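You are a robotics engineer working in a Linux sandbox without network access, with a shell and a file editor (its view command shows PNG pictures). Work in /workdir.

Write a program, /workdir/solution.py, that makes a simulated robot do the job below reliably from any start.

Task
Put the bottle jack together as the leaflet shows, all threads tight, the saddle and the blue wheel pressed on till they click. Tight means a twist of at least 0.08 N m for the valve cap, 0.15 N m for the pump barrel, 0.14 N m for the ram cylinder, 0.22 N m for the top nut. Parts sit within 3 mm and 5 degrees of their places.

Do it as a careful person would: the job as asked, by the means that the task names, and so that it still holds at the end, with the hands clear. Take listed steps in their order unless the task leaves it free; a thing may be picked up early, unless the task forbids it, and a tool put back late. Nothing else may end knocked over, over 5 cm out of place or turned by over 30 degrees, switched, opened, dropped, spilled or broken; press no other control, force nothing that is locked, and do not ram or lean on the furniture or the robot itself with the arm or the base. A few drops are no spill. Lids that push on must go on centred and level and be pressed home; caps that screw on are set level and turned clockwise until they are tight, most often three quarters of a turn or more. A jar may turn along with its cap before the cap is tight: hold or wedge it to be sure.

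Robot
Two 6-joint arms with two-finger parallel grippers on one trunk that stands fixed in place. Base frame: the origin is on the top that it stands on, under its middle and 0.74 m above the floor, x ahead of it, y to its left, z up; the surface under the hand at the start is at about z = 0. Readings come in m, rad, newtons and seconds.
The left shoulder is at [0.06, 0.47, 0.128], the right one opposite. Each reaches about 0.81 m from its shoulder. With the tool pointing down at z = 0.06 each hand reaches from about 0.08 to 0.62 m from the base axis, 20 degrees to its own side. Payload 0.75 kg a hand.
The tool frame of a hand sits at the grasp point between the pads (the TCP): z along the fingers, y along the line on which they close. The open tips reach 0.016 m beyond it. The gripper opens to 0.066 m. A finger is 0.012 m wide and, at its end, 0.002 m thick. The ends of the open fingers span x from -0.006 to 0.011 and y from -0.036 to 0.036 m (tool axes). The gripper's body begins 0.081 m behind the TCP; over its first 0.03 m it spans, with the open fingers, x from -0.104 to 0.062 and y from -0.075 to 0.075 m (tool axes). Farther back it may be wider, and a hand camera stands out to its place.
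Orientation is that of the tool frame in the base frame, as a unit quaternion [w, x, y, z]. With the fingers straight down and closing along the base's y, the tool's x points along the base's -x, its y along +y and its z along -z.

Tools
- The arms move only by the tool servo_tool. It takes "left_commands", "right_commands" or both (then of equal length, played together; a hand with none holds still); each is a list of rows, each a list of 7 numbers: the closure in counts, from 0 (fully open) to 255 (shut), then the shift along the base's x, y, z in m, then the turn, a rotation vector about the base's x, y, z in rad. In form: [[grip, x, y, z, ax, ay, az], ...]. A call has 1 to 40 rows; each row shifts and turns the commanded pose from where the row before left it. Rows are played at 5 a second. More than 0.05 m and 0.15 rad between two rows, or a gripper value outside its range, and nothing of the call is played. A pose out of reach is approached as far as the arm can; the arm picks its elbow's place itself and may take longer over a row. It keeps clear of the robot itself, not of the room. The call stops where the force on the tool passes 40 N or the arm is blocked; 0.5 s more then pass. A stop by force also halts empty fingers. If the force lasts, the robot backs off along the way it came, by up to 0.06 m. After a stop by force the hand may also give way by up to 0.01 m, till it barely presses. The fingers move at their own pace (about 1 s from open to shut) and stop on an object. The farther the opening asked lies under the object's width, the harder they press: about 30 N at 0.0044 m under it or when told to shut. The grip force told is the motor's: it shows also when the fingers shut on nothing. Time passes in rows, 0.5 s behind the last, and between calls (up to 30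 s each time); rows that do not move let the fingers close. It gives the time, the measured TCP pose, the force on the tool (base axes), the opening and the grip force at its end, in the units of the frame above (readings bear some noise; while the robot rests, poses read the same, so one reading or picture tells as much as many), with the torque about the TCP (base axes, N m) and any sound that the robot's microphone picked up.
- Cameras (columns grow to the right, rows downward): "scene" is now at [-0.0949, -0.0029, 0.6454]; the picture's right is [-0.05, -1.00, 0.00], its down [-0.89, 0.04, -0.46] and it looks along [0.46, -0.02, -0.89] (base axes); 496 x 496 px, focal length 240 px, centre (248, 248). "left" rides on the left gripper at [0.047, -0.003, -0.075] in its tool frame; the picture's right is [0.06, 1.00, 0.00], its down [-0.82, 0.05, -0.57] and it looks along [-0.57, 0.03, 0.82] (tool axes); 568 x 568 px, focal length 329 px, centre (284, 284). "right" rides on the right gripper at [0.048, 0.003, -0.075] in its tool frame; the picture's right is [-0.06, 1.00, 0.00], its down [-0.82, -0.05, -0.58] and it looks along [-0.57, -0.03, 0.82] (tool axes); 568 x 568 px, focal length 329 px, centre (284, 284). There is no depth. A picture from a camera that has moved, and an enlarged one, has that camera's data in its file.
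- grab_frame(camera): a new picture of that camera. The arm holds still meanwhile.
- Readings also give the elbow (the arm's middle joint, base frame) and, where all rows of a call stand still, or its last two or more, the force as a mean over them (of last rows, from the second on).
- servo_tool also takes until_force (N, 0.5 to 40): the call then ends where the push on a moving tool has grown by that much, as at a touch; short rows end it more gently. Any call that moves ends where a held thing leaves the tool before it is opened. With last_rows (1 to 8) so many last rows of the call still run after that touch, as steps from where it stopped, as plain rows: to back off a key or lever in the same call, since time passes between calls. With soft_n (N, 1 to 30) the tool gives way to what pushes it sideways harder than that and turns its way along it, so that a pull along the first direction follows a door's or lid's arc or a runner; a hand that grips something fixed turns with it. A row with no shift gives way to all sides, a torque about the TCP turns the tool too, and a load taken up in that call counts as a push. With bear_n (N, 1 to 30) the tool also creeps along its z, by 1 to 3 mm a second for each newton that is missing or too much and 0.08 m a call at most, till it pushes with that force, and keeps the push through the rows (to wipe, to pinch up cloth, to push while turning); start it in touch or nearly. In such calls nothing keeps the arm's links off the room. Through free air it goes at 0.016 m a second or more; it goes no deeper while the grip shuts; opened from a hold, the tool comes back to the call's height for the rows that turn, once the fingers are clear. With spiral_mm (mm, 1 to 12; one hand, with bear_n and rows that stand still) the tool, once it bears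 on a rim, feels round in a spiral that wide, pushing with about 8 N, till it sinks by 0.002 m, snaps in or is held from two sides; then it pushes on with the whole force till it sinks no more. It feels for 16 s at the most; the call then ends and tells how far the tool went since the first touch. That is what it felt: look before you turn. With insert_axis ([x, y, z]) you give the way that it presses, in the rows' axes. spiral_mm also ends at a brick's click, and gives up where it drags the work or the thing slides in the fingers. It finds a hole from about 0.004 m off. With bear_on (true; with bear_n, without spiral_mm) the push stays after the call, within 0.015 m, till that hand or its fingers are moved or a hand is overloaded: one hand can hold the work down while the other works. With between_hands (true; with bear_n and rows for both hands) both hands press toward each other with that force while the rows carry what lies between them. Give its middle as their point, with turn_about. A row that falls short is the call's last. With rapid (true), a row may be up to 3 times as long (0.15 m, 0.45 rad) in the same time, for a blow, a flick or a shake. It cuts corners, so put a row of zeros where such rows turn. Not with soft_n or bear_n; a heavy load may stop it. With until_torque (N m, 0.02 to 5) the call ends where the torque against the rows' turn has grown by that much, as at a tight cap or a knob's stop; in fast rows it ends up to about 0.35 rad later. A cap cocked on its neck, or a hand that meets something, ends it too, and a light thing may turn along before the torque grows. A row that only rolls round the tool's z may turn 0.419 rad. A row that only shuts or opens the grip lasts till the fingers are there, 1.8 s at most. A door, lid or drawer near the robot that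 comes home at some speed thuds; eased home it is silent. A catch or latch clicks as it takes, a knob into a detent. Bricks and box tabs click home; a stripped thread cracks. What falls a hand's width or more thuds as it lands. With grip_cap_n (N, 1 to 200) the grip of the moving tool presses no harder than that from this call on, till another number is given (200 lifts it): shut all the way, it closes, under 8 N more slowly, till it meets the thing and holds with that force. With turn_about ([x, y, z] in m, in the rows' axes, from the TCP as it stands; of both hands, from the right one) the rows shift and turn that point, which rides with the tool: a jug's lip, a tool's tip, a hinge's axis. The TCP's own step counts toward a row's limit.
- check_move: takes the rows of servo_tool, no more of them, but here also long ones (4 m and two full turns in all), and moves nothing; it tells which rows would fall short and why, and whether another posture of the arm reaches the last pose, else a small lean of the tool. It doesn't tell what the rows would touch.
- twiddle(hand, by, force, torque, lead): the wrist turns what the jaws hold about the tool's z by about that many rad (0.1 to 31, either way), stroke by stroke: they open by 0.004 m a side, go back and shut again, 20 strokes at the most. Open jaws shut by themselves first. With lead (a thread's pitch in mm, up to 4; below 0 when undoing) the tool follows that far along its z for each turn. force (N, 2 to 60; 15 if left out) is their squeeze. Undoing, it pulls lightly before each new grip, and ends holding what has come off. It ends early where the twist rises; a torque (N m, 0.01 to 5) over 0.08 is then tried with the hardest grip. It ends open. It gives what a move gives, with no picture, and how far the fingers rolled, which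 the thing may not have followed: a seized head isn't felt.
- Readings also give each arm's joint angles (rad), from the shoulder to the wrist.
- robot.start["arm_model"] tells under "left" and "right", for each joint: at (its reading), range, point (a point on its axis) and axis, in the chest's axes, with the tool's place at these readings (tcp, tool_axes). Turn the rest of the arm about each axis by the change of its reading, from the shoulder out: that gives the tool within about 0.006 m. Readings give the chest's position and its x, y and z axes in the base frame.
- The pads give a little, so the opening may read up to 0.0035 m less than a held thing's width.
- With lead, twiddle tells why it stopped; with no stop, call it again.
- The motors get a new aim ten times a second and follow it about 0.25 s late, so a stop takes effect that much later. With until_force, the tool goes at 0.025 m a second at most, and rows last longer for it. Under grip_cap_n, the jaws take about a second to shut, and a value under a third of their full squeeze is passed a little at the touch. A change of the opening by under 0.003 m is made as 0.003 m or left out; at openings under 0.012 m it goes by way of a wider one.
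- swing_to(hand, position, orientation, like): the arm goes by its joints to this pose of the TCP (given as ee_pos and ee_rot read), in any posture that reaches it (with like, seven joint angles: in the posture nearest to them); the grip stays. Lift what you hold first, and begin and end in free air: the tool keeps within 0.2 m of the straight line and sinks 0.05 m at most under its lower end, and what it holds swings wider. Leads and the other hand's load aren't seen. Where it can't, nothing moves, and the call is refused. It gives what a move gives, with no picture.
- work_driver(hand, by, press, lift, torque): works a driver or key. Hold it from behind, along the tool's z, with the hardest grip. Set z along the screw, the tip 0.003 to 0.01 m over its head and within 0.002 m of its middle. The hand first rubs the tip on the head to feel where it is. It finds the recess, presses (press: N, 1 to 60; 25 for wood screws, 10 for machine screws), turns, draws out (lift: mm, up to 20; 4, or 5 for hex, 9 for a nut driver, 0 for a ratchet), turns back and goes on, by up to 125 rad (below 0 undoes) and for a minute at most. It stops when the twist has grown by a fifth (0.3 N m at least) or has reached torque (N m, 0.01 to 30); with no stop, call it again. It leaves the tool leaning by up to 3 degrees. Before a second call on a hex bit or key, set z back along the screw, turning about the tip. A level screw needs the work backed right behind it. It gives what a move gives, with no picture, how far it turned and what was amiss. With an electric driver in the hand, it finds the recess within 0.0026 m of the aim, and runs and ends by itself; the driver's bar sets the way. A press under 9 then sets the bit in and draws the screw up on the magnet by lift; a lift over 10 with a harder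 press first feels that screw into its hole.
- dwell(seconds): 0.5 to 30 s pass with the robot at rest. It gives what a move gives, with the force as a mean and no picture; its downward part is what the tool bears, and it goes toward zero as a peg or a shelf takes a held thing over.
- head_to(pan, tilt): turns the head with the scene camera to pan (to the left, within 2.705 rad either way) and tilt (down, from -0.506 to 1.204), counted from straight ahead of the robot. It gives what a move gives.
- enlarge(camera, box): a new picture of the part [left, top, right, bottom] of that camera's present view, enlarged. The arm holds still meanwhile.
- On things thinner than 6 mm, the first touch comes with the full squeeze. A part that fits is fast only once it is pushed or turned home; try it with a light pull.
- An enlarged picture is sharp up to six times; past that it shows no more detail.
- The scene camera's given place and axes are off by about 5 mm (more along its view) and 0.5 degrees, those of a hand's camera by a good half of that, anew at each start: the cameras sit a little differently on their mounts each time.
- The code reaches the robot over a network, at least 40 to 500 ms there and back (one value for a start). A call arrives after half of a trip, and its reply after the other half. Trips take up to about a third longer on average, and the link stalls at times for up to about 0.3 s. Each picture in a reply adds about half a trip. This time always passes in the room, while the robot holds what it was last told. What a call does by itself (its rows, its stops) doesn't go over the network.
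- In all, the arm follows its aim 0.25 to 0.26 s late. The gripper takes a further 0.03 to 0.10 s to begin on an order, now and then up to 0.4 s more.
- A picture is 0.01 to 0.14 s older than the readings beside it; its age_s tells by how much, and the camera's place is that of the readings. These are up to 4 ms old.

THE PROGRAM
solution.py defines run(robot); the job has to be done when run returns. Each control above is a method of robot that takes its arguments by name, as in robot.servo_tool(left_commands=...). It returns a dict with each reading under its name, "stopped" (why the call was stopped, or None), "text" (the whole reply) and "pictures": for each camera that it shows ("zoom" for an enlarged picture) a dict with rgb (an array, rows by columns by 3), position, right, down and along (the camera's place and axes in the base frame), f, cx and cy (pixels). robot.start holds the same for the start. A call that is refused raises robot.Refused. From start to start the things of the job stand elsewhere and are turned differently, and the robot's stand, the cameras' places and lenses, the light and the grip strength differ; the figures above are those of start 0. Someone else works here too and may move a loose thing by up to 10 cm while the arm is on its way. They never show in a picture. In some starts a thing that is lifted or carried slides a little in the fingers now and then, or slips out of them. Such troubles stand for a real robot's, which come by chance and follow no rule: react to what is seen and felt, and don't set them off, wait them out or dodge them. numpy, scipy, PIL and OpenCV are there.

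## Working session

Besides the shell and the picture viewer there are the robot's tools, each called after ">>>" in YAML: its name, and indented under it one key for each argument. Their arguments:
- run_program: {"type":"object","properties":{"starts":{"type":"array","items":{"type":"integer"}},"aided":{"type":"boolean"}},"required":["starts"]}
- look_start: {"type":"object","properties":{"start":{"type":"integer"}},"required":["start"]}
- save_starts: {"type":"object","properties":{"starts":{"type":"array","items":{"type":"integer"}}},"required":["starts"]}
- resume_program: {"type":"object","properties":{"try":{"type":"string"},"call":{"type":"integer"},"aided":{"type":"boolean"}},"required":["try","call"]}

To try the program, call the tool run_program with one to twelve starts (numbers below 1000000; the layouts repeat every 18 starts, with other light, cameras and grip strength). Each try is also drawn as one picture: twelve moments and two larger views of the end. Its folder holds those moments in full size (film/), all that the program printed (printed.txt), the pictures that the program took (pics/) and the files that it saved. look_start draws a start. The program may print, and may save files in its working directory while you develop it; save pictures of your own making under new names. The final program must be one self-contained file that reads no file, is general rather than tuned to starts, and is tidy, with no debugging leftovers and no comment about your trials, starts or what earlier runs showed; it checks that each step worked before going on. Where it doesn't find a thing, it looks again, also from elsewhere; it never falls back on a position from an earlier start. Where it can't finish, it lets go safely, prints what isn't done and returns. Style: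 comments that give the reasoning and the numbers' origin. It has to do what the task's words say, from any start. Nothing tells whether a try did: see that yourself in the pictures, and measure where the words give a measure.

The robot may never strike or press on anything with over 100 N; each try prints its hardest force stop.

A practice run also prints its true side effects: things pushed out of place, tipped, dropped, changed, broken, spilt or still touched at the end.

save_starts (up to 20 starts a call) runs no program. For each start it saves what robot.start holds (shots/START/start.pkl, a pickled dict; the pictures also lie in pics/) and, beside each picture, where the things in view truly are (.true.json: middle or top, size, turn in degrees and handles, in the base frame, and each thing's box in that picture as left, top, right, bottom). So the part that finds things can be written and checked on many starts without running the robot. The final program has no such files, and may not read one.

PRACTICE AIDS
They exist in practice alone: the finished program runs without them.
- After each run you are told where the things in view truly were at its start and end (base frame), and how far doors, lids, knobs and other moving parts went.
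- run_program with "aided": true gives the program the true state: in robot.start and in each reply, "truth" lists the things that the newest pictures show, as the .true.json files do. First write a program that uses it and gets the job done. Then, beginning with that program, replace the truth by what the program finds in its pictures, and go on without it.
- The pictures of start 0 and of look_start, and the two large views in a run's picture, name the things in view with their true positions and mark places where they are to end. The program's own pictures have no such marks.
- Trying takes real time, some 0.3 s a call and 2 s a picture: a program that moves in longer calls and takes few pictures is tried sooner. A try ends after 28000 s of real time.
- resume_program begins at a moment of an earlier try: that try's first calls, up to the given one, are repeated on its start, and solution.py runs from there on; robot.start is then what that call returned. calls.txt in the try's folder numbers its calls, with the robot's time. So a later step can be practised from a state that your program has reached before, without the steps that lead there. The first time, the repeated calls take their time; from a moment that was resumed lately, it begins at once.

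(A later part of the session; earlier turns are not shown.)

```bash
cd /workdir/dev && ls && cat mk.sh && cat show.sh && wc -l m[0-9]*.py
```

```text
ax.py
ba.py
basefit.pkl
basefit.py
basefit2.py
basefit3.pkl
basefit3.py
build.sh
cal.pkl
cl.py
cq.py
devhead.py
dims.txt
ed.py
fing.py
fing2.py
jt.py
kin.py
kin2.py
landed.py
layouts.pkl
lib.py
m1_geometry.py
m2_parts.py
m3_vision.py
m4_find.py
m5_arm.py
m6_room.py
m7_bench.py
m8_plan.py
m9_job.py
mk.sh
show.sh
snaps.py
strokes.py
t_cal.py
t_cal2.py
t_cal3.py
t_cal4.py
t_dims.py
t_fake.py
t_find.py
t_fric.py
t_heavy.py
t_hue.py
t_hyst.py
t_load.py
t_plan.py
t_rests.py
t_room.py
t_seal.py
t_site.py
t_slide.py
t_step.py
t_sv.py
t_sv2.py
t_sv3.py
t_sv4.py
t_sv5.py
t_why.py
tr.py
v.py
x_c.py
x_close.py
x_common.py
x_drag.py
x_hook.py
x_probe.py
x_raw.py
x_ring.py
x_ring2.py
x_step.py
x_steps.py
x_sv.py
x_test.py
zs.py
#!/bin/bash
# usage: mk.sh fresh|statefile [python run on job before work]  -> dev solution
cd /workdir/dev
if [ "$1" = fresh ]; then init="pass"; else init="job = restore(Job, job.robot, '/workdir/runs/$1')"; fi
cat > x_steps.py <<F


def begin(job):
    $init
    ${2:-pass}
    return job
F
./build.sh x_steps.py
#!/bin/bash
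# usage: show.sh run [grep -v pattern]
sed -e 's/np.float64//g; s/array//g; s/  */ /g; s/\[ /[/g; s/ \]/]/g; s/fingers rolled/rolled/' /workdir/runs/$1*/log.txt | cut -c1-${W:-200} | grep -v -E "${2:-base 0|at hold|before|let go}"
   259 m1_geometry.py
   144 m2_parts.py
   135 m3_vision.py
   229 m4_find.py
   224 m5_arm.py
   134 m6_room.py
   385 m7_bench.py
   402 m8_plan.py
   830 m9_job.py
  2742 total
```

```bash
cd /workdir/dev && ./mk.sh fresh && cp -r /workdir/dev /workdir/dev_ctx13 && cat build.sh && python3 -c "import ast;ast.parse(open('/workdir/solution.py').read());print('ok')" && tail -50 /workdir/solution.py && cat devhead.py
```

```text
built
#!/bin/bash
# usage: build.sh exp.py  -> dev solution with logging
cd /workdir/dev; cat m[0-9]*.py devhead.py x_common.py $1 > ../solution.py; python3 -m py_compile ../solution.py && rm -rf ../__pycache__ && echo built
ok
            with open('calls.pkl', 'ab') as o: pickle.dump((Spy.calls, name, k, {n: v for n, v in r.items() if n not in ('pictures', 'truth', 'text')}), o)
            with open('replies.txt', 'a') as o:
                o.write('[%d] %s %s\n' % (Spy.calls, name, {n: (len(v) if 'commands' in n else v) for n, v in k.items()}))
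                if name not in ('grab_frame', 'enlarge'):
                    side = k.get('hand') or ('left' if 'left_commands' in k else 'right')
                    o.write('    ' + ' | '.join(l for l in r['text'].split('\n') if not l.startswith(('chest', 'head', 'left_' if side == 'right' else 'right_', side + '_j', side + '_el', side + '_ee_rot', side + ' joints'))) + '\n')
            return r
        return g
def save(job, name):
    st = dict(calls=Spy.calls, bench={k: v for k, v in job.__dict__.items() if k not in ('robot', 'arms')},
              arms={s: {k: v for k, v in a.__dict__.items() if k != 'robot'} for s, a in job.arms.items()})
    class P(pickle.Pickler):
        def persistent_id(self, o):
            if isinstance(o, type) and o.__name__ in ('Thing', 'Lathe', 'Block', 'Seat', 'Hold'): return ('cls', o.__name__)
            if isinstance(o, Arm): return ('arm', o.side)
    with open('state_%s.pkl' % name, 'wb') as f: P(f).dump(st)
    log('saved', name, 'wall %.0f cpu %.0f clock %.0f' % (time.time() - Spy.t0, time.process_time(), max(a.clock for a in job.arms.values())))
def restore(cls, robot, fn):
    job = cls.__new__(cls); job.robot = robot
    job.arms = {s: Arm.__new__(Arm) for s in SHOULDER}
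    class U(pickle.Unpickler):
        def persistent_load(self, p): return globals()[p[1]] if p[0] == 'cls' else job.arms[p[1]]
    st = U(open(fn, 'rb')).load()
    job.__dict__.update(st['bench']); Spy.calls = st['calls']
    job.to_fit = list(STEPS[len(STEPS) - len(job.to_fit):])
    job.__dict__.setdefault('lifted', set()); job.__dict__.setdefault('refuted', [])
    for t in job.loose: t.__dict__.setdefault('doubtful', False)
    for s, a in job.arms.items(): a.jolted = False; a.mishaps = []; a.__dict__.update(st['arms'][s]); a.robot = robot; a.hold = a.hold and Hold(*a.hold)
    return job

def truth_of(job, name):
    t = job.robot.grab_frame(camera='scene').get('truth', [])
    B = [x for x in t if x['name'] == 'jack base']
    if not B: return None
    B = pose([*B[0]['centre'][:2], 0], Z * B[0]['yaw'] * DEG)
    return [((carry(inv(B), x['centre']) * 1e3).round().tolist(), x['tilt'], x['yaw']) for x in t if name in x['name']]
def state(arm, tool, out, r=None):
    tip = arm.load[1][:3, 3]; d = carry(arm.T, tip) - carry(tool, tip)
    return 'left %.1f side %s tilt %s F %s w %.1f %s' % (d @ out * 1e3, (d - out * (d @ out)) * 1e3, turn_of(inv(tool) @ arm.T) / DEG, arm.force, arm.width * 1e3,
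        '' if r is None else ' | '.join(l for l in r['text'].split('\n') if not l.startswith(('chest', 'head', 'left', 'right', 'clock'))))
def state2(arm, tool, out, r):
    d = arm.T[:3, 3] - tool[:3, 3]
    return 'left %.1f side %s rot %.0f F %s w %.1f %s' % (d @ out * 1e3, (d - out * (d @ out))[:2] * 1e3, turn_of(inv(tool) @ arm.T)[2] / DEG, arm.force, arm.width * 1e3,
        ' | '.join(l for l in r['text'].split('\n') if not l.startswith(('chest', 'head', 'left', 'right', 'clock'))))


def begin(job):
    pass
    pass
    return job

# ---- dev only
import pickle, time, copy
LOG = []
np.set_printoptions(precision=2, suppress=True, linewidth=200)
def log(*a, **k):
    s = ' '.join(('%.3f' % x) if isinstance(x, (float, np.floating)) else str(x) for x in a)
    with open('log.txt', 'a') as f:
        f.write('[%d] ' % Spy.calls + s + '\n')
    if k:
        k = {n: (packed(v) if isinstance(v, Picture) else v) for n, v in k.items()}
        with open('log.pkl', 'ab') as f:
            pickle.dump(dict(text=s, call=Spy.calls, **{'truth': Spy.truth, **k}), f)
def packed(p):
    return dict(rgb=p.raw, f=p.f, centre=p.centre, T=p.T, read=getattr(p, 'read', None))
class Spy:
    calls = 0
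    t0 = time.time()
    truth = []
    def __init__(self, robot):
        self._r = robot; self.start = robot.start; self.Refused = robot.Refused
    def __getattr__(self, name):
        f = getattr(self._r, name)
        def g(**k):
            Spy.calls += 1
            if Spy.calls > 3600 or time.time() - Spy.t0 > 10000: raise SystemExit('dev guard')
            r = f(**k)
            if r.get('truth'): Spy.truth = r['truth']
            with open('calls.pkl', 'ab') as o: pickle.dump((Spy.calls, name, k, {n: v for n, v in r.items() if n not in ('pictures', 'truth', 'text')}), o)
            with open('replies.txt', 'a') as o:
                o.write('[%d] %s %s\n' % (Spy.calls, name, {n: (len(v) if 'commands' in n else v) for n, v in k.items()}))
                if name not in ('grab_frame', 'enlarge'):
                    side = k.get('hand') or ('left' if 'left_commands' in k else 'right')
                    o.write('    ' + ' | '.join(l for l in r['text'].split('\n') if not l.startswith(('chest', 'head', 'left_' if side == 'right' else 'right_', side + '_j', side + '_el', side + '_ee_rot', side + ' joints'))) + '\n')
            return r
        return g
def save(job, name):
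    st = dict(calls=Spy.calls, bench={k: v for k, v in job.__dict__.items() if k not in ('robot', 'arms')},
              arms={s: {k: v for k, v in a.__dict__.items() if k != 'robot'} for s, a in job.arms.items()})
    class P(pickle.Pickler):
        def persistent_id(self, o):
            if isinstance(o, type) and o.__name__ in ('Thing', 'Lathe', 'Block', 'Seat', 'Hold'): return ('cls', o.__name__)
            if isinstance(o, Arm): return ('arm', o.side)
    with open('state_%s.pkl' % name, 'wb') as f: P(f).dump(st)
    log('saved', name, 'wall %.0f cpu %.0f clock %.0f' % (time.time() - Spy.t0, time.process_time(), max(a.clock for a in job.arms.values())))
def restore(cls, robot, fn):
    job = cls.__new__(cls); job.robot = robot
    job.arms = {s: Arm.__new__(Arm) for s in SHOULDER}
    class U(pickle.Unpickler):
        def persistent_load(self, p): return globals()[p[1]] if p[0] == 'cls' else job.arms[p[1]]
    st = U(open(fn, 'rb')).load()
    job.__dict__.update(st['bench']); Spy.calls = st['calls']
    job.to_fit = list(STEPS[len(STEPS) - len(job.to_fit):])
    job.__dict__.setdefault('lifted', set()); job.__dict__.setdefault('refuted', [])
    for t in job.loose: t.__dict__.setdefault('doubtful', False)
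    for s, a in job.arms.items(): a.jolted = False; a.mishaps = []; a.__dict__.update(st['arms'][s]); a.robot = robot; a.hold = a.hold and Hold(*a.hold)
    return job

def truth_of(job, name):
    t = job.robot.grab_frame(camera='scene').get('truth', [])
    B = [x for x in t if x['name'] == 'jack base']
    if not B: return None
    B = pose([*B[0]['centre'][:2], 0], Z * B[0]['yaw'] * DEG)
    return [((carry(inv(B), x['centre']) * 1e3).round().tolist(), x['tilt'], x['yaw']) for x in t if name in x['name']]
def state(arm, tool, out, r=None):
    tip = arm.load[1][:3, 3]; d = carry(arm.T, tip) - carry(tool, tip)
    return 'left %.1f side %s tilt %s F %s w %.1f %s' % (d @ out * 1e3, (d - out * (d @ out)) * 1e3, turn_of(inv(tool) @ arm.T) / DEG, arm.force, arm.width * 1e3,
        '' if r is None else ' | '.join(l for l in r['text'].split('\n') if not l.startswith(('chest', 'head', 'left', 'right', 'clock'))))
def state2(arm, tool, out, r):
    d = arm.T[:3, 3] - tool[:3, 3]
    return 'left %.1f side %s rot %.0f F %s w %.1f %s' % (d @ out * 1e3, (d - out * (d @ out))[:2] * 1e3, turn_of(inv(tool) @ arm.T)[2] / DEG, arm.force, arm.width * 1e3,
        ' | '.join(l for l in r['text'].split('\n') if not l.startswith(('chest', 'head', 'left', 'right', 'clock'))))
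```

>>> run_program:
  starts: [108,110,111,112,113,116,117,120,121,122,123,124]
  aided: true

```text
start 108: the program ran to its end; ended at 2879 s after 2052 calls; force stops 0; side effects: none; picture: runs/050_start108/film.png
truly, at the start (base frame, m): jack base middle [0.201, -0.045, 0.051], turned 151.0 degrees; check valve middle [0.378, 0.303, 0.012], turned 123.0 degrees; check valve middle [0.332, 0.314, 0.012], turned -7.0 degrees; copper washer middle [0.361, 0.107, 0.017], turned -89.0 degrees; return spring middle [0.201, -0.215, 0.01], turned -124.0 degrees; pump plunger middle [0.271, 0.164, 0.021], turned 106.0 degrees; tank seal middle [0.375, 0.245, 0.019], turned -89.0 degrees; tank seal middle [0.377, 0.165, 0.019], turned -89.0 degrees; jack ram middle [0.338, -0.215, 0.073], turned -120.0 degrees; oil tank middle [0.404, -0.005, 0.045], turned -111.0 degrees; pump lever middle [0.403, -0.319, 0.009], turned -130.0 degrees; pivot pin middle [0.225, -0.397, 0.01], turned 168.0 degrees; jack handle middle [0.403, -0.166, 0.011], turned 74.0 degrees; valve cap middle [0.29, 0.221, 0.013], turned 179.0 degrees; valve cap middle [0.466, 0.261, 0.013], turned 137.0 degrees; pump barrel middle [0.173, 0.173, 0.013], turned -160.0 degrees
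truly, at the end (base frame, m): jack base middle [0.209, 0.057, 0.051], turned 154.0 degrees; tank seal middle [0.234, 0.044, 0.111], turned -114.0 degrees; jack ram middle [0.233, 0.046, 0.091], turned -99.0 degrees; oil tank middle [0.233, 0.045, 0.068], turned -65.0 degrees; pump lever middle [0.147, 0.085, 0.092], turned 156.0 degrees; pivot pin middle [0.192, 0.076, 0.093], turned 154.0 degrees; jack handle middle [0.058, 0.126, 0.086], turned 156.0 degrees; valve cap middle [0.256, 0.002, 0.036], turned -11.0 degrees; pump barrel middle [0.15, 0.086, 0.041], turned 51.0 degrees; top nut middle [0.233, 0.046, 0.127], turned -38.0 degrees; jack saddle middle [0.233, 0.046, 0.163], turned -101.0 degrees; release wheel middle [0.174, 0.111, 0.032], turned 68.0 degrees; red rag middle [0.281, 0.702, 0.012], its own corners [[0.357, 0.795, 0.001], [0.215, 0.793, 0.001], [0.195, 0.626, 0.001], [0.351, 0.628, 0.002]], 48% lying open; parts board middle [0.377, 0.163, 0.015], turned -89.0 degrees; rag tin middle [0.505, 0.7, 0.03], turned -90.0 degrees
Trouble with the seal: the base is not where it was.
Trouble with the lever: the lever does not go in.
The jack is put together.

start 110: the program ran to its end; ended at 2732 s after 1709 calls; force stops 0; side effects: none; picture: runs/050_start110/film.png
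truly, at the start (base frame, m): jack base middle [0.34, -0.029, 0.051], turned -20.0 degrees; check valve middle [0.332, 0.192, 0.012], turned 166.0 degrees; copper washer middle [0.435, 0.144, 0.017], turned -82.0 degrees; return spring middle [0.216, -0.137, 0.01], turned 107.0 degrees; pump plunger middle [0.568, 0.335, 0.021], turned -68.0 degrees; tank seal middle [0.433, 0.283, 0.019], turned -82.0 degrees; tank seal middle [0.445, 0.204, 0.019], turned -82.0 degrees; jack ram middle [0.54, -0.256, 0.073], turned -108.0 degrees; oil tank middle [0.257, 0.211, 0.045], turned 55.0 degrees; pump lever middle [0.258, -0.338, 0.009], turned 0.0 degrees; pivot pin middle [0.55, -0.389, 0.01], turned 143.0 degrees; jack handle middle [0.413, -0.239, 0.011], turned -103.0 degrees; valve cap middle [0.198, 0.045, 0.013], turned -1.0 degrees; valve cap middle [0.173, 0.343, 0.013], turned -67.0 degrees; pump barrel middle [0.339, -0.18, 0.013], turned 3.0 degrees; ram cylinder middle [0.148, 0.031, 0.015], turned -94.0 degrees
truly, at the end (base frame, m): jack base middle [0.235, 0.028, 0.051], turned -21.0 degrees; copper washer middle [0.295, 0.005, 0.019], turned 136.0 degrees; return spring middle [0.295, 0.005, 0.066], turned 10.0 degrees; pump plunger middle [0.295, 0.005, 0.062], turned -60.0 degrees; tank seal middle [0.21, 0.037, 0.02], turned -22.0 degrees; oil tank middle [0.21, 0.038, 0.068], turned 51.0 degrees; pump lever middle [0.298, 0.004, 0.092], turned -21.0 degrees; pivot pin middle [0.253, 0.01, 0.093], turned -21.0 degrees; jack handle middle [0.389, -0.032, 0.085], turned -21.0 degrees; valve cap middle [0.162, 0.024, 0.036], turned -175.0 degrees; valve cap middle [0.182, 0.078, 0.036], turned -152.0 degrees; pump barrel middle [0.296, 0.005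, 0.041], turned -134.0 degrees; top nut middle [0.209, 0.037, 0.127], turned -50.0 degrees; jack saddle middle [0.21, 0.038, 0.163], turned 130.0 degrees; release wheel middle [0.275, -0.023, 0.032], turned 69.0 degrees; red rag middle [0.331, 0.752, 0.012], its own corners [[0.407, 0.845, 0.001], [0.265, 0.843, 0.001], [0.245, 0.676, 0.001], [0.401, 0.678, 0.002]], 48% lying open
The jack is put together.

start 111: the program ran to its end; ended at 2427 s after 1641 calls; force stops 0; side effects: none; picture: runs/050_start111/film.png
truly, at the start (base frame, m): jack base middle [0.279, 0.058, 0.051], turned -90.0 degrees; check valve middle [0.366, 0.176, 0.012], turned -30.0 degrees; return spring middle [0.36, -0.166, 0.01], turned -20.0 degrees; pump plunger middle [0.474, 0.128, 0.021], turned -127.0 degrees; tank seal middle [0.461, 0.458, 0.019], turned -96.0 degrees; tank seal middle [0.452, 0.378, 0.019], turned -96.0 degrees; jack ram middle [0.52, -0.152, 0.073], turned -67.0 degrees; oil tank middle [0.351, 0.475, 0.045], turned -175.0 degrees; pump lever middle [0.332, -0.095, 0.009], turned -26.0 degrees; pivot pin middle [0.462, 0.024, 0.01], turned 169.0 degrees; jack handle middle [0.338, -0.255, 0.011], turned 33.0 degrees; valve cap middle [0.312, 0.394, 0.013], turned 166.0 degrees; valve cap middle [0.265, 0.199, 0.013], turned 84.0 degrees; pump barrel middle [0.449, -0.07, 0.013], turned -138.0 degrees; ram cylinder middle [0.118, 0.239, 0.015], turned 104.0 degrees; top nut middle [0.214, 0.294, 0.013], turned -81.0 degrees
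truly, at the end (base frame, m): jack base middle [0.276, 0.061, 0.051], turned -89.0 degrees; copper washer middle [0.276, -0.004, 0.019], turned 10.0 degrees; return spring middle [0.276, -0.004, 0.066], turned -137.0 degrees; pump plunger middle [0.277, -0.003, 0.062], turned -155.0 degrees; tank seal middle [0.275, 0.088, 0.111], turned -96.0 degrees; tank seal middle [0.276, 0.087, 0.02], turned -91.0 degrees; oil tank middle [0.275, 0.088, 0.068], turned 122.0 degrees; pump lever middle [0.276, -0.006, 0.092], turned -89.0 degrees; pivot pin middle [0.267, 0.038, 0.093], turned -89.0 degrees; jack handle middle [0.278, -0.104, 0.085], turned -89.0 degrees; valve cap middle [0.246, 0.128, 0.036], turned 76.0 degrees; valve cap middle [0.304, 0.129, 0.036], turned 88.0 degrees; pump barrel middle [0.277, -0.004, 0.041], turned -35.0 degrees; top nut middle [0.275, 0.088, 0.127], turned 19.0 degrees; jack saddle middle [0.275, 0.089, 0.163], turned -24.0 degrees; release wheel middle [0.244, 0.006, 0.032], turned 69.0 degrees
Trouble with the cap: the fingers did not close on the cap.
The jack is put together.

start 112: the program ran to its end; ended at 2955 s after 1772 calls; force stops 0; side effects: none; picture: runs/050_start112/film.png
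truly, at the start (base frame, m): jack base middle [0.335, 0.009, 0.051], turned -90.0 degrees; check valve middle [0.424, -0.074, 0.012], turned 31.0 degrees; copper washer middle [0.434, 0.185, 0.017], turned -88.0 degrees; return spring middle [0.249, 0.111, 0.01], turned 23.0 degrees; pump plunger middle [0.312, 0.158, 0.021], turned -134.0 degrees; tank seal middle [0.446, 0.324, 0.019], turned -88.0 degrees; tank seal middle [0.449, 0.244, 0.019], turned -88.0 degrees; jack ram middle [0.574, -0.246, 0.073], turned -87.0 degrees; oil tank middle [0.335, 0.387, 0.045], turned 43.0 degrees; pump lever middle [0.208, -0.072, 0.009], turned 162.0 degrees; pivot pin middle [0.436, -0.226, 0.01], turned -168.0 degrees; jack handle middle [0.289, -0.213, 0.011], turned 18.0 degrees; valve cap middle [0.305, 0.222, 0.013], turned -92.0 degrees; valve cap middle [0.255, 0.216, 0.013], turned -3.0 degrees; pump barrel middle [0.148, -0.221, 0.013], turned 62.0 degrees; ram cylinder middle [0.104, 0.283, 0.015], turned -167.0 degrees
truly, at the end (base frame, m): jack base middle [0.333, 0.07, 0.051], turned -88.0 degrees; return spring middle [0.336, 0.005, 0.066], turned 93.0 degrees; pump plunger middle [0.335, 0.005, 0.062], turned -177.0 degrees; tank seal middle [0.333, 0.097, 0.111], turned -100.0 degrees; tank seal middle [0.333, 0.096, 0.02], turned -86.0 degrees; jack ram middle [0.332, 0.097, 0.091], turned -13.0 degrees; oil tank middle [0.332, 0.098, 0.068], turned 1.0 degrees; pump lever middle [0.337, 0.003, 0.092], turned -87.0 degrees; pivot pin middle [0.325, 0.047, 0.093], turned -88.0 degrees; jack handle middle [0.343, -0.095, 0.086], turned -87.0 degrees; valve cap middle [0.36, 0.138, 0.036], turned -104.0 degrees; valve cap middle [0.302, 0.136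, 0.036], turned 60.0 degrees; pump barrel middle [0.336, 0.005, 0.041], turned 29.0 degrees; ram cylinder middle [0.332, 0.097, 0.076], turned -91.0 degrees; top nut middle [0.332, 0.097, 0.127], turned 138.0 degrees; jack saddle middle [0.332, 0.097, 0.163], turned 2.0 degrees
The jack is put together.

start 113: the program ran to its end; ended at 2718 s after 1903 calls; force stops 0; side effects: none; picture: runs/050_start113/film.png
truly, at the start (base frame, m): jack base middle [0.159, -0.023, 0.051], turned 139.0 degrees; check valve middle [0.28, -0.22, 0.012], turned -93.0 degrees; check valve middle [0.199, 0.271, 0.012], turned -101.0 degrees; copper washer middle [0.402, 0.169, 0.017], turned -90.0 degrees; return spring middle [0.12, -0.236, 0.01], turned -45.0 degrees; pump plunger middle [0.339, 0.049, 0.021], turned 72.0 degrees; tank seal middle [0.42, 0.307, 0.019], turned -90.0 degrees; tank seal middle [0.42, 0.227, 0.019], turned -90.0 degrees; jack ram middle [0.423, -0.257, 0.073], turned -87.0 degrees; oil tank middle [0.409, 0.059, 0.045], turned -22.0 degrees; pump lever middle [0.312, -0.273, 0.009], turned 24.0 degrees; pivot pin middle [0.112, -0.298, 0.01], turned -85.0 degrees; jack handle middle [0.38, -0.395, 0.011], turned -162.0 degrees; valve cap middle [0.284, 0.167, 0.013], turned 159.0 degrees; valve cap middle [0.471, 0.435, 0.013], turned -178.0 degrees; pump barrel middle [0.326, -0.189, 0.013], turned 92.0 degrees
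truly, at the end (base frame, m): jack base middle [0.166, 0.059, 0.051], turned 142.0 degrees; copper washer middle [0.114, 0.098, 0.019], turned -67.0 degrees; return spring middle [0.115, 0.098, 0.067], turned -49.0 degrees; pump plunger middle [0.114, 0.099, 0.062], turned -76.0 degrees; tank seal middle [0.188, 0.041, 0.02], turned 54.0 degrees; oil tank middle [0.187, 0.043, 0.068], turned -1.0 degrees; pump lever middle [0.113, 0.101, 0.092], turned 140.0 degrees; pivot pin middle [0.153, 0.08, 0.093], turned 142.0 degrees; jack handle middle [0.037, 0.164, 0.085], turned 140.0 degrees; valve cap middle [0.201, -0.005, 0.036], turned 128.0 degrees; pump barrel middle [0.114, 0.098, 0.041], turned 93.0 degrees; top nut middle [0.187, 0.042, 0.127], turned 8.0 degrees; jack saddle middle [0.187, 0.042, 0.163], turned 7.0 degrees; release wheel middle [0.142, 0.118, 0.032], turned 74.0 degrees; red rag middle [0.281, 0.752, 0.012], its own corners [[0.357, 0.845, 0.001], [0.215, 0.843, 0.001], [0.195, 0.676, 0.001], [0.351, 0.678, 0.002]], 48% lying open; parts board middle [0.42, 0.226, 0.015], turned -90.0 degrees
Trouble with the ram: the ram does not go in.
Trouble with the spring: the spring does not go in.
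Trouble with the spring: the spring does not go in.
The jack is put together.

start 116: the program ran to its end; ended at 2707 s after 2008 calls; force stops 0; side effects: none; picture: runs/050_start116/film.png
truly, at the start (base frame, m): jack base middle [0.232, 0.176, 0.051], turned -25.0 degrees; copper washer middle [0.411, 0.25, 0.017], turned -90.0 degrees; return spring middle [0.306, -0.182, 0.01], turned -114.0 degrees; pump plunger middle [0.244, 0.374, 0.021], turned 22.0 degrees; tank seal middle [0.428, 0.388, 0.019], turned -90.0 degrees; tank seal middle [0.428, 0.308, 0.019], turned -90.0 degrees; jack ram middle [0.346, -0.099, 0.073], turned -79.0 degrees; oil tank middle [0.373, 0.018, 0.045], turned 125.0 degrees; pump lever middle [0.155, -0.064, 0.009], turned -150.0 degrees; pivot pin middle [0.397, -0.07, 0.01], turned 3.0 degrees; jack handle middle [0.296, -0.292, 0.011], turned -143.0 degrees; valve cap middle [0.44, -0.008, 0.013], turned -85.0 degrees; valve cap middle [0.026, 0.189, 0.013], turned -56.0 degrees; pump barrel middle [0.16, -0.205, 0.013], turned -72.0 degrees; ram cylinder middle [0.539, 0.385, 0.015], turned 125.0 degrees; top nut middle [0.318, 0.407, 0.013], turned -159.0 degrees
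truly, at the end (base frame, m): jack base middle [0.232, 0.18, 0.051], turned -25.0 degrees; copper washer middle [0.291, 0.153, 0.019], turned 140.0 degrees; return spring middle [0.292, 0.153, 0.066], turned 141.0 degrees; tank seal middle [0.208, 0.192, 0.111], turned 80.0 degrees; tank seal middle [0.208, 0.191, 0.02], turned -19.0 degrees; oil tank middle [0.208, 0.192, 0.068], turned -114.0 degrees; pump lever middle [0.294, 0.153, 0.092], turned -23.0 degrees; pivot pin middle [0.249, 0.162, 0.093], turned -25.0 degrees; jack handle middle [0.384, 0.115, 0.085], turned -23.0 degrees; valve cap middle [0.159, 0.182, 0.036], turned -115.0 degrees; valve cap middle [0.183, 0.235, 0.036], turned -93.0 degrees; pump barrel middle [0.291, 0.153, 0.041], turned -9.0 degrees; top nut middle [0.207, 0.191, 0.127], turned 88.0 degrees; jack saddle middle [0.208, 0.191, 0.163], turned -174.0 degrees; release wheel middle [0.268, 0.127, 0.032], turned 124.0 degrees; parts board middle [0.428, 0.306, 0.015], turned -90.0 degrees
Trouble with the seal: the seal slipped out of the fingers.
Trouble with the seal: the seal is not on its seat.
Trouble with the plunger: the plunger slipped out of the fingers.
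Trouble with the plunger: the plunger is not on its seat.
Trouble with the plunger: the plunger had to be pushed out of its corner.
Trouble with the lever: the lever slipped out of the fingers.
The jack is put together.

start 117: the program ran to its end; ended at 2562 s after 1713 calls; force stops 0; side effects: none; picture: runs/050_start117/film.png
truly, at the start (base frame, m): jack base middle [0.414, -0.111, 0.051], turned 5.0 degrees; copper washer middle [0.443, 0.218, 0.017], turned -84.0 degrees; return spring middle [0.22, -0.359, 0.01], turned 47.0 degrees; pump plunger middle [0.325, 0.191, 0.021], turned -46.0 degrees; tank seal middle [0.446, 0.358, 0.019], turned -84.0 degrees; tank seal middle [0.454, 0.278, 0.019], turned -84.0 degrees; jack ram middle [0.546, -0.266, 0.073], turned -59.0 degrees; oil tank middle [0.272, -0.072, 0.045], turned -124.0 degrees; pump lever middle [0.436, -0.249, 0.009], turned 43.0 degrees; pivot pin middle [0.287, -0.31, 0.01], turned -19.0 degrees; jack handle middle [0.399, -0.41, 0.011], turned 156.0 degrees; valve cap middle [0.29, 0.033, 0.013], turned -103.0 degrees; valve cap middle [0.262, 0.374, 0.013], turned 96.0 degrees; pump barrel middle [0.312, -0.227, 0.013], turned -116.0 degrees; ram cylinder middle [0.366, 0.08, 0.015], turned -71.0 degrees; top nut middle [0.139, 0.328, 0.013], turned 89.0 degrees
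truly, at the end (base frame, m): jack base middle [0.207, 0.024, 0.051], turned -27.0 degrees; copper washer middle [0.265, -0.005, 0.019], turned -159.0 degrees; return spring middle [0.264, -0.006, 0.066], turned -33.0 degrees; pump plunger middle [0.265, -0.005, 0.062], turned -12.0 degrees; tank seal middle [0.183, 0.037, 0.02], turned -117.0 degrees; oil tank middle [0.183, 0.037, 0.068], turned 118.0 degrees; pump lever middle [0.267, -0.006, 0.092], turned -28.0 degrees; pivot pin middle [0.223, 0.006, 0.093], turned -27.0 degrees; jack handle middle [0.353, -0.052, 0.086], turned -28.0 degrees; valve cap middle [0.16, 0.081, 0.036], turned -167.0 degrees; valve cap middle [0.134, 0.029, 0.036], turned -151.0 degrees; pump barrel middle [0.265, -0.005, 0.041], turned -165.0 degrees; top nut middle [0.183, 0.037, 0.127], turned 68.0 degrees; jack saddle middle [0.183, 0.037, 0.163], turned 126.0 degrees; release wheel middle [0.241, -0.03, 0.032], turned -123.0 degrees; red rag middle [0.331, 0.752, 0.012], its own corners [[0.407, 0.845, 0.001], [0.265, 0.843, 0.001], [0.245, 0.676, 0.001], [0.401, 0.678, 0.002]], 48% lying open
The jack is put together.

start 120: the program ran to its end; ended at 3260 s after 2224 calls; force stops 0; side effects: none; picture: runs/050_start120/film.png
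truly, at the start (base frame, m): jack base middle [0.13, -0.142, 0.051], turned -91.0 degrees; check valve middle [0.283, -0.239, 0.012], turned -14.0 degrees; check valve middle [0.505, 0.196, 0.012], turned -83.0 degrees; copper washer middle [0.402, 0.102, 0.017], turned -90.0 degrees; return spring middle [0.501, -0.331, 0.01], turned -165.0 degrees; pump plunger middle [0.171, 0.159, 0.021], turned 16.0 degrees; tank seal middle [0.421, 0.24, 0.019], turned -90.0 degrees; tank seal middle [0.421, 0.16, 0.019], turned -90.0 degrees; jack ram middle [0.449, -0.299, 0.073], turned -97.0 degrees; oil tank middle [0.065, 0.155, 0.045], turned 96.0 degrees; pump lever middle [0.282, -0.471, 0.009], turned -33.0 degrees; pivot pin middle [0.413, -0.123, 0.01], turned 74.0 degrees; jack handle middle [0.376, -0.281, 0.011], turned 114.0 degrees; valve cap middle [0.339, -0.001, 0.013], turned -99.0 degrees; valve cap middle [0.29, 0.339, 0.013], turned -1.0 degrees; pump barrel middle [0.231, 0.115, 0.013], turned -176.0 degrees
truly, at the end (base frame, m): jack base middle [0.177, 0.011, 0.051], turned -50.0 degrees; pump plunger middle [0.218, -0.039, 0.062], turned 34.0 degrees; tank seal middle [0.161, 0.031, 0.02], turned -53.0 degrees; oil tank middle [0.16, 0.031, 0.068], turned 110.0 degrees; pump lever middle [0.22, -0.041, 0.092], turned -50.0 degrees; pivot pin middle [0.425, -0.078, 0.01], turned -50.0 degrees; jack handle middle [0.376, -0.281, 0.011], turned 114.0 degrees; valve cap middle [0.156, 0.081, 0.036], turned 118.0 degrees; valve cap middle [0.112, 0.044, 0.036], turned 39.0 degrees; pump barrel middle [0.219, -0.039, 0.041], turned 54.0 degrees; top nut middle [0.16, 0.031, 0.127], turned 167.0 degrees; jack saddle middle [0.159, 0.032, 0.163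], turned -21.0 degrees; release wheel middle [0.187, -0.053, 0.032], turned -60.0 degrees; red rag middle [0.281, 0.702, 0.012], its own corners [[0.357, 0.795, 0.001], [0.215, 0.793, 0.001], [0.195, 0.626, 0.001], [0.351, 0.628, 0.002]], 48% lying open; rag tin middle [0.505, 0.7, 0.03], turned -90.0 degrees
Trouble with the cap: the fingers did not close on the cap.
Trouble with the cap: the base is not where it was.
Trouble with the washer: the washer does not go in.
Trouble with the washer: the washer has swivelled in the fingers.
Trouble with the washer: the washer does not go in.
Trouble with the washer: the washer has swivelled in the fingers.
Trouble with the pin: the pin had to be pushed out of its corner.
Trouble with the pin: the pin had to be pushed out of its corner.
Trouble with the pin: the pin had to be pushed out of its corner.
Trouble with the pin: the pin had to be pushed out of its corner.
Trouble with the pin: the pin had to be pushed out of its corner.
Trouble with the pin: the pin had to be pushed out of its corner.
Trouble with the pin: the pin had to be pushed out of its corner.
Trouble with the pin: the pin had to be pushed out of its corner.
Stopped, as the pin had to be pushed out of its corner. Not fitted: pin, handle.

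start 121: the program ran to its end; ended at 3253 s after 2285 calls; force stops 3, the hardest at 40 N; side effects: none; picture: runs/050_start121/film.png
truly, at the start (base frame, m): jack base middle [0.331, 0.073, 0.051], turned -1.0 degrees; check valve middle [0.403, -0.019, 0.012], turned -26.0 degrees; check valve middle [0.119, 0.225, 0.012], turned 77.0 degrees; copper washer middle [0.458, 0.224, 0.017], turned -89.0 degrees; return spring middle [0.251, -0.034, 0.01], turned -46.0 degrees; pump plunger middle [0.395, 0.21, 0.021], turned 41.0 degrees; tank seal middle [0.473, 0.362, 0.019], turned -89.0 degrees; tank seal middle [0.475, 0.282, 0.019], turned -89.0 degrees; jack ram middle [0.385, -0.143, 0.073], turned -71.0 degrees; oil tank middle [0.181, 0.094, 0.045], turned -148.0 degrees; pump lever middle [0.295, -0.173, 0.009], turned -141.0 degrees; pivot pin middle [0.404, -0.296, 0.01], turned 144.0 degrees; jack handle middle [0.492, -0.215, 0.011], turned 92.0 degrees; valve cap middle [0.291, 0.328, 0.013], turned -133.0 degrees; valve cap middle [0.134, 0.344, 0.013], turned -80.0 degrees; pump barrel middle [0.073, -0.065, 0.013], turned 173.0 degrees
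truly, at the end (base frame, m): jack base middle [0.375, 0.214, 0.051], turned 0.0 degrees; copper washer middle [0.44, 0.215, 0.019], turned -134.0 degrees; return spring middle [0.44, 0.214, 0.066], turned -111.0 degrees; pump plunger middle [0.441, 0.214, 0.062], turned 90.0 degrees; tank seal middle [0.348, 0.214, 0.111], turned -61.0 degrees; tank seal middle [0.348, 0.212, 0.02], turned -1.0 degrees; jack ram middle [0.347, 0.214, 0.091], turned -66.0 degrees; oil tank middle [0.348, 0.214, 0.068], turned -91.0 degrees; pump lever middle [0.453, 0.215, 0.091], turned 0.0 degrees; pivot pin middle [0.337, 0.138, 0.01], turned -42.0 degrees; jack handle middle [0.492, -0.215, 0.011], turned 92.0 degrees; valve cap middle [0.308, 0.242, 0.036], turned -87.0 degrees; valve cap middle [0.308, 0.184, 0.036], turned -64.0 degrees; pump barrel middle [0.44, 0.214, 0.041], turned -30.0 degrees; top nut middle [0.348, 0.214, 0.127], turned 106.0 degrees; jack saddle middle [0.347, 0.214, 0.163], turned -170.0 degrees
Trouble with the cylinder: the right arm was stopped in row 2 (right hand): the arm was blocked; the commanded pose is now the measured one.
Trouble with the cylinder: the right arm was stopped in row 5 (right hand): the force on the tool passed its limit at 40 N (the readings are from after the stop); the commanded pose is now the measured one.
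Trouble with the cylinder: the right arm was stopped in row 3 (right hand): the force on the tool passed its limit at 40 N (the readings are from after the stop); the commanded pose is now the measured one.
Trouble with the cylinder: the right arm was stopped in row 6 (right hand): the force on the tool passed its limit at 40 N (the readings are from after the stop); the commanded pose is now the measured one.
Trouble with the pin: the pin does not go in.
Trouble with the pin: the pin has swivelled in the fingers.
Trouble with the pin: the pin does not go in.
Trouble with the pin: the base is not where it was.
Trouble with the pin: the pin does not go in.
Trouble with the pin: the pin has swivelled in the fingers.
Trouble with the pin: the base is not where it was.
Trouble with the pin: the base is not where it was.
Stopped, as the base is not where it was. Not fitted: pin, handle.

start 122: the program ran to its end; ended at 2639 s after 1714 calls; force stops 0; side effects: none; picture: runs/050_start122/film.png
truly, at the start (base frame, m): jack base middle [0.267, 0.086, 0.051], turned -111.0 degrees; check valve middle [0.449, 0.051, 0.012], turned -115.0 degrees; copper washer middle [0.4, 0.214, 0.017], turned -94.0 degrees; return spring middle [0.144, -0.248, 0.01], turned 48.0 degrees; pump plunger middle [0.166, 0.277, 0.021], turned 81.0 degrees; tank seal middle [0.427, 0.35, 0.019], turned -94.0 degrees; tank seal middle [0.422, 0.27, 0.019], turned -94.0 degrees; jack ram middle [0.498, -0.241, 0.073], turned -68.0 degrees; oil tank middle [0.135, 0.184, 0.045], turned 157.0 degrees; pump lever middle [0.017, -0.28, 0.009], turned -3.0 degrees; pivot pin middle [0.036, -0.1, 0.01], turned 165.0 degrees; jack handle middle [0.292, -0.109, 0.011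], turned -18.0 degrees; valve cap middle [0.329, 0.355, 0.013], turned -170.0 degrees; valve cap middle [0.129, 0.337, 0.013], turned -4.0 degrees; pump barrel middle [0.256, -0.203, 0.013], turned -27.0 degrees; ram cylinder middle [0.443, 0.004, 0.015], turned -138.0 degrees
truly, at the end (base frame, m): jack base middle [0.266, 0.088, 0.051], turned -107.0 degrees; copper washer middle [0.247, 0.026, 0.019], turned -24.0 degrees; return spring middle [0.247, 0.026, 0.066], turned -157.0 degrees; pump plunger middle [0.247, 0.026, 0.062], turned 48.0 degrees; tank seal middle [0.275, 0.113, 0.111], turned -108.0 degrees; tank seal middle [0.275, 0.113, 0.02], turned -96.0 degrees; oil tank middle [0.274, 0.113, 0.068], turned 136.0 degrees; pump lever middle [0.246, 0.024, 0.092], turned -107.0 degrees; pivot pin middle [0.25, 0.069, 0.093], turned -108.0 degrees; jack handle middle [0.217, -0.07, 0.086], turned -108.0 degrees; valve cap middle [0.314, 0.143, 0.036], turned 162.0 degrees; valve cap middle [0.258, 0.16, 0.036], turned 6.0 degrees; pump barrel middle [0.247, 0.026, 0.041], turned -69.0 degrees; top nut middle [0.274, 0.114, 0.127], turned 177.0 degrees; jack saddle middle [0.274, 0.113, 0.163], turned -123.0 degrees; release wheel middle [0.218, 0.045, 0.032], turned -17.0 degrees
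The jack is put together.

start 123: the program ran to its end; ended at 2876 s after 2018 calls; force stops 0; side effects: none; picture: runs/050_start123/film.png
truly, at the start (base frame, m): jack base middle [0.46, 0.094, 0.051], turned 98.0 degrees; check valve middle [0.407, 0.213, 0.012], turned 1.0 degrees; copper washer middle [0.428, 0.315, 0.017], turned -99.0 degrees; return spring middle [0.143, 0.026, 0.01], turned 79.0 degrees; pump plunger middle [0.303, 0.153, 0.021], turned -31.0 degrees; tank seal middle [0.468, 0.449, 0.019], turned -99.0 degrees; tank seal middle [0.455, 0.37, 0.019], turned -99.0 degrees; jack ram middle [0.501, -0.204, 0.073], turned -91.0 degrees; oil tank middle [0.321, 0.233, 0.045], turned -29.0 degrees; pump lever middle [0.287, -0.199, 0.009], turned -154.0 degrees; pivot pin middle [0.118, -0.299, 0.01], turned 22.0 degrees; jack handle middle [0.427, -0.314, 0.011], turned 157.0 degrees; valve cap middle [0.347, 0.534, 0.013], turned 167.0 degrees; valve cap middle [0.197, 0.339, 0.013], turned 98.0 degrees; pump barrel middle [0.308, -0.047, 0.013], turned -9.0 degrees; ram cylinder middle [0.348, 0.049, 0.015], turned -108.0 degrees
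truly, at the end (base frame, m): jack base middle [0.323, 0.121, 0.051], turned 99.0 degrees; return spring middle [0.313, 0.186, 0.066], turned 96.0 degrees; pump plunger middle [0.313, 0.185, 0.062], turned 113.0 degrees; tank seal middle [0.328, 0.094, 0.111], turned -109.0 degrees; tank seal middle [0.328, 0.094, 0.02], turned 103.0 degrees; jack ram middle [0.327, 0.094, 0.091], turned -29.0 degrees; oil tank middle [0.327, 0.094, 0.068], turned -68.0 degrees; pump lever middle [0.313, 0.187, 0.092], turned 98.0 degrees; pivot pin middle [0.329, 0.145, 0.093], turned 98.0 degrees; jack handle middle [0.299, 0.285, 0.086], turned 98.0 degrees; valve cap middle [0.362, 0.059, 0.036], turned 99.0 degrees; valve cap middle [0.304, 0.05, 0.036], turned -85.0 degrees; pump barrel middle [0.313, 0.185, 0.041], turned 134.0 degrees; top nut middle [0.327, 0.094, 0.127], turned 23.0 degrees; jack saddle middle [0.327, 0.094, 0.163], turned -144.0 degrees; release wheel middle [0.347, 0.18, 0.032], turned 177.0 degrees
Trouble with the cylinder: the cylinder had to be pushed out of its corner.
Trouble with the cylinder: the cylinder had to be pushed out of its corner.
The jack is put together.

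start 124: the program ran to its end; ended at 2728 s after 2054 calls; force stops 0; side effects: none; picture: runs/050_start124/film.png
truly, at the start (base frame, m): jack base middle [0.406, 0.014, 0.051], turned 22.0 degrees; check valve middle [0.437, -0.181, 0.012], turned -50.0 degrees; return spring middle [0.292, -0.358, 0.01], turned -100.0 degrees; pump plunger middle [0.359, 0.137, 0.021], turned -60.0 degrees; tank seal middle [0.47, 0.227, 0.019], turned -90.0 degrees; jack ram middle [0.442, -0.237, 0.073], turned -65.0 degrees; pump lever middle [0.279, -0.17, 0.009], turned -71.0 degrees; pivot pin middle [0.101, -0.36, 0.01], turned 89.0 degrees; jack handle middle [0.473, -0.353, 0.011], turned -156.0 degrees; valve cap middle [0.287, 0.169, 0.013], turned -147.0 degrees; pump barrel middle [0.203, -0.02, 0.013], turned -141.0 degrees; ram cylinder middle [0.178, 0.158, 0.015], turned -106.0 degrees; top nut middle [0.359, 0.264, 0.013], turned 100.0 degrees; jack saddle middle [0.376, -0.114, 0.008], turned 151.0 degrees; release wheel middle [0.272, -0.078, 0.009], turned -18.0 degrees; leaflet middle [0.628, -0.002, 0.133], turned -90.0 degrees
truly, at the end (base frame, m): jack base middle [0.28, 0.04, 0.051], turned -81.0 degrees; copper washer middle [0.294, -0.064, 0.001], turned 117.0 degrees; pump plunger middle [0.289, -0.024, 0.061], turned -126.0 degrees; tank seal middle [0.277, 0.067, 0.111], turned -92.0 degrees; oil tank middle [0.276, 0.067, 0.068], turned 129.0 degrees; pump lever middle [0.291, -0.026, 0.092], turned -80.0 degrees; pivot pin middle [0.102, -0.359, 0.01], turned 88.0 degrees; jack handle middle [0.473, -0.353, 0.011], turned -156.0 degrees; valve cap middle [0.24, 0.102, 0.036], turned -173.0 degrees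; valve cap middle [0.298, 0.111, 0.036], turned -179.0 degrees; pump barrel middle [0.29, -0.024, 0.041], turned -71.0 degrees; top nut middle [0.275, 0.067, 0.127], turned 25.0 degrees; jack saddle middle [0.275, 0.066, 0.163], turned -166.0 degrees; release wheel middle [0.256, -0.019, 0.032], turned -57.0 degrees; red rag middle [0.331, 0.752, 0.012], its own corners [[0.407, 0.845, 0.001], [0.265, 0.843, 0.001], [0.245, 0.676, 0.001], [0.401, 0.678, 0.002]], 48% lying open; parts board middle [0.472, 0.224, 0.015], turned -90.0 degrees
Trouble with the tank: the fingers did not close on the tank.
Trouble with the pin: the pin had to be pushed out of its corner.
Trouble with the pin: the pin had to be pushed out of its corner.
Trouble with the pin: the pin had to be pushed out of its corner.
Trouble with the pin: the pin had to be pushed out of its corner.
Trouble with the pin: the pin had to be pushed out of its corner.
Trouble with the pin: the pin had to be pushed out of its corner.
Trouble with the pin: the pin had to be pushed out of its corner.
Trouble with the pin: the pin had to be pushed out of its corner.
Stopped, as the pin had to be pushed out of its corner. Not fitted: pin, handle.
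```

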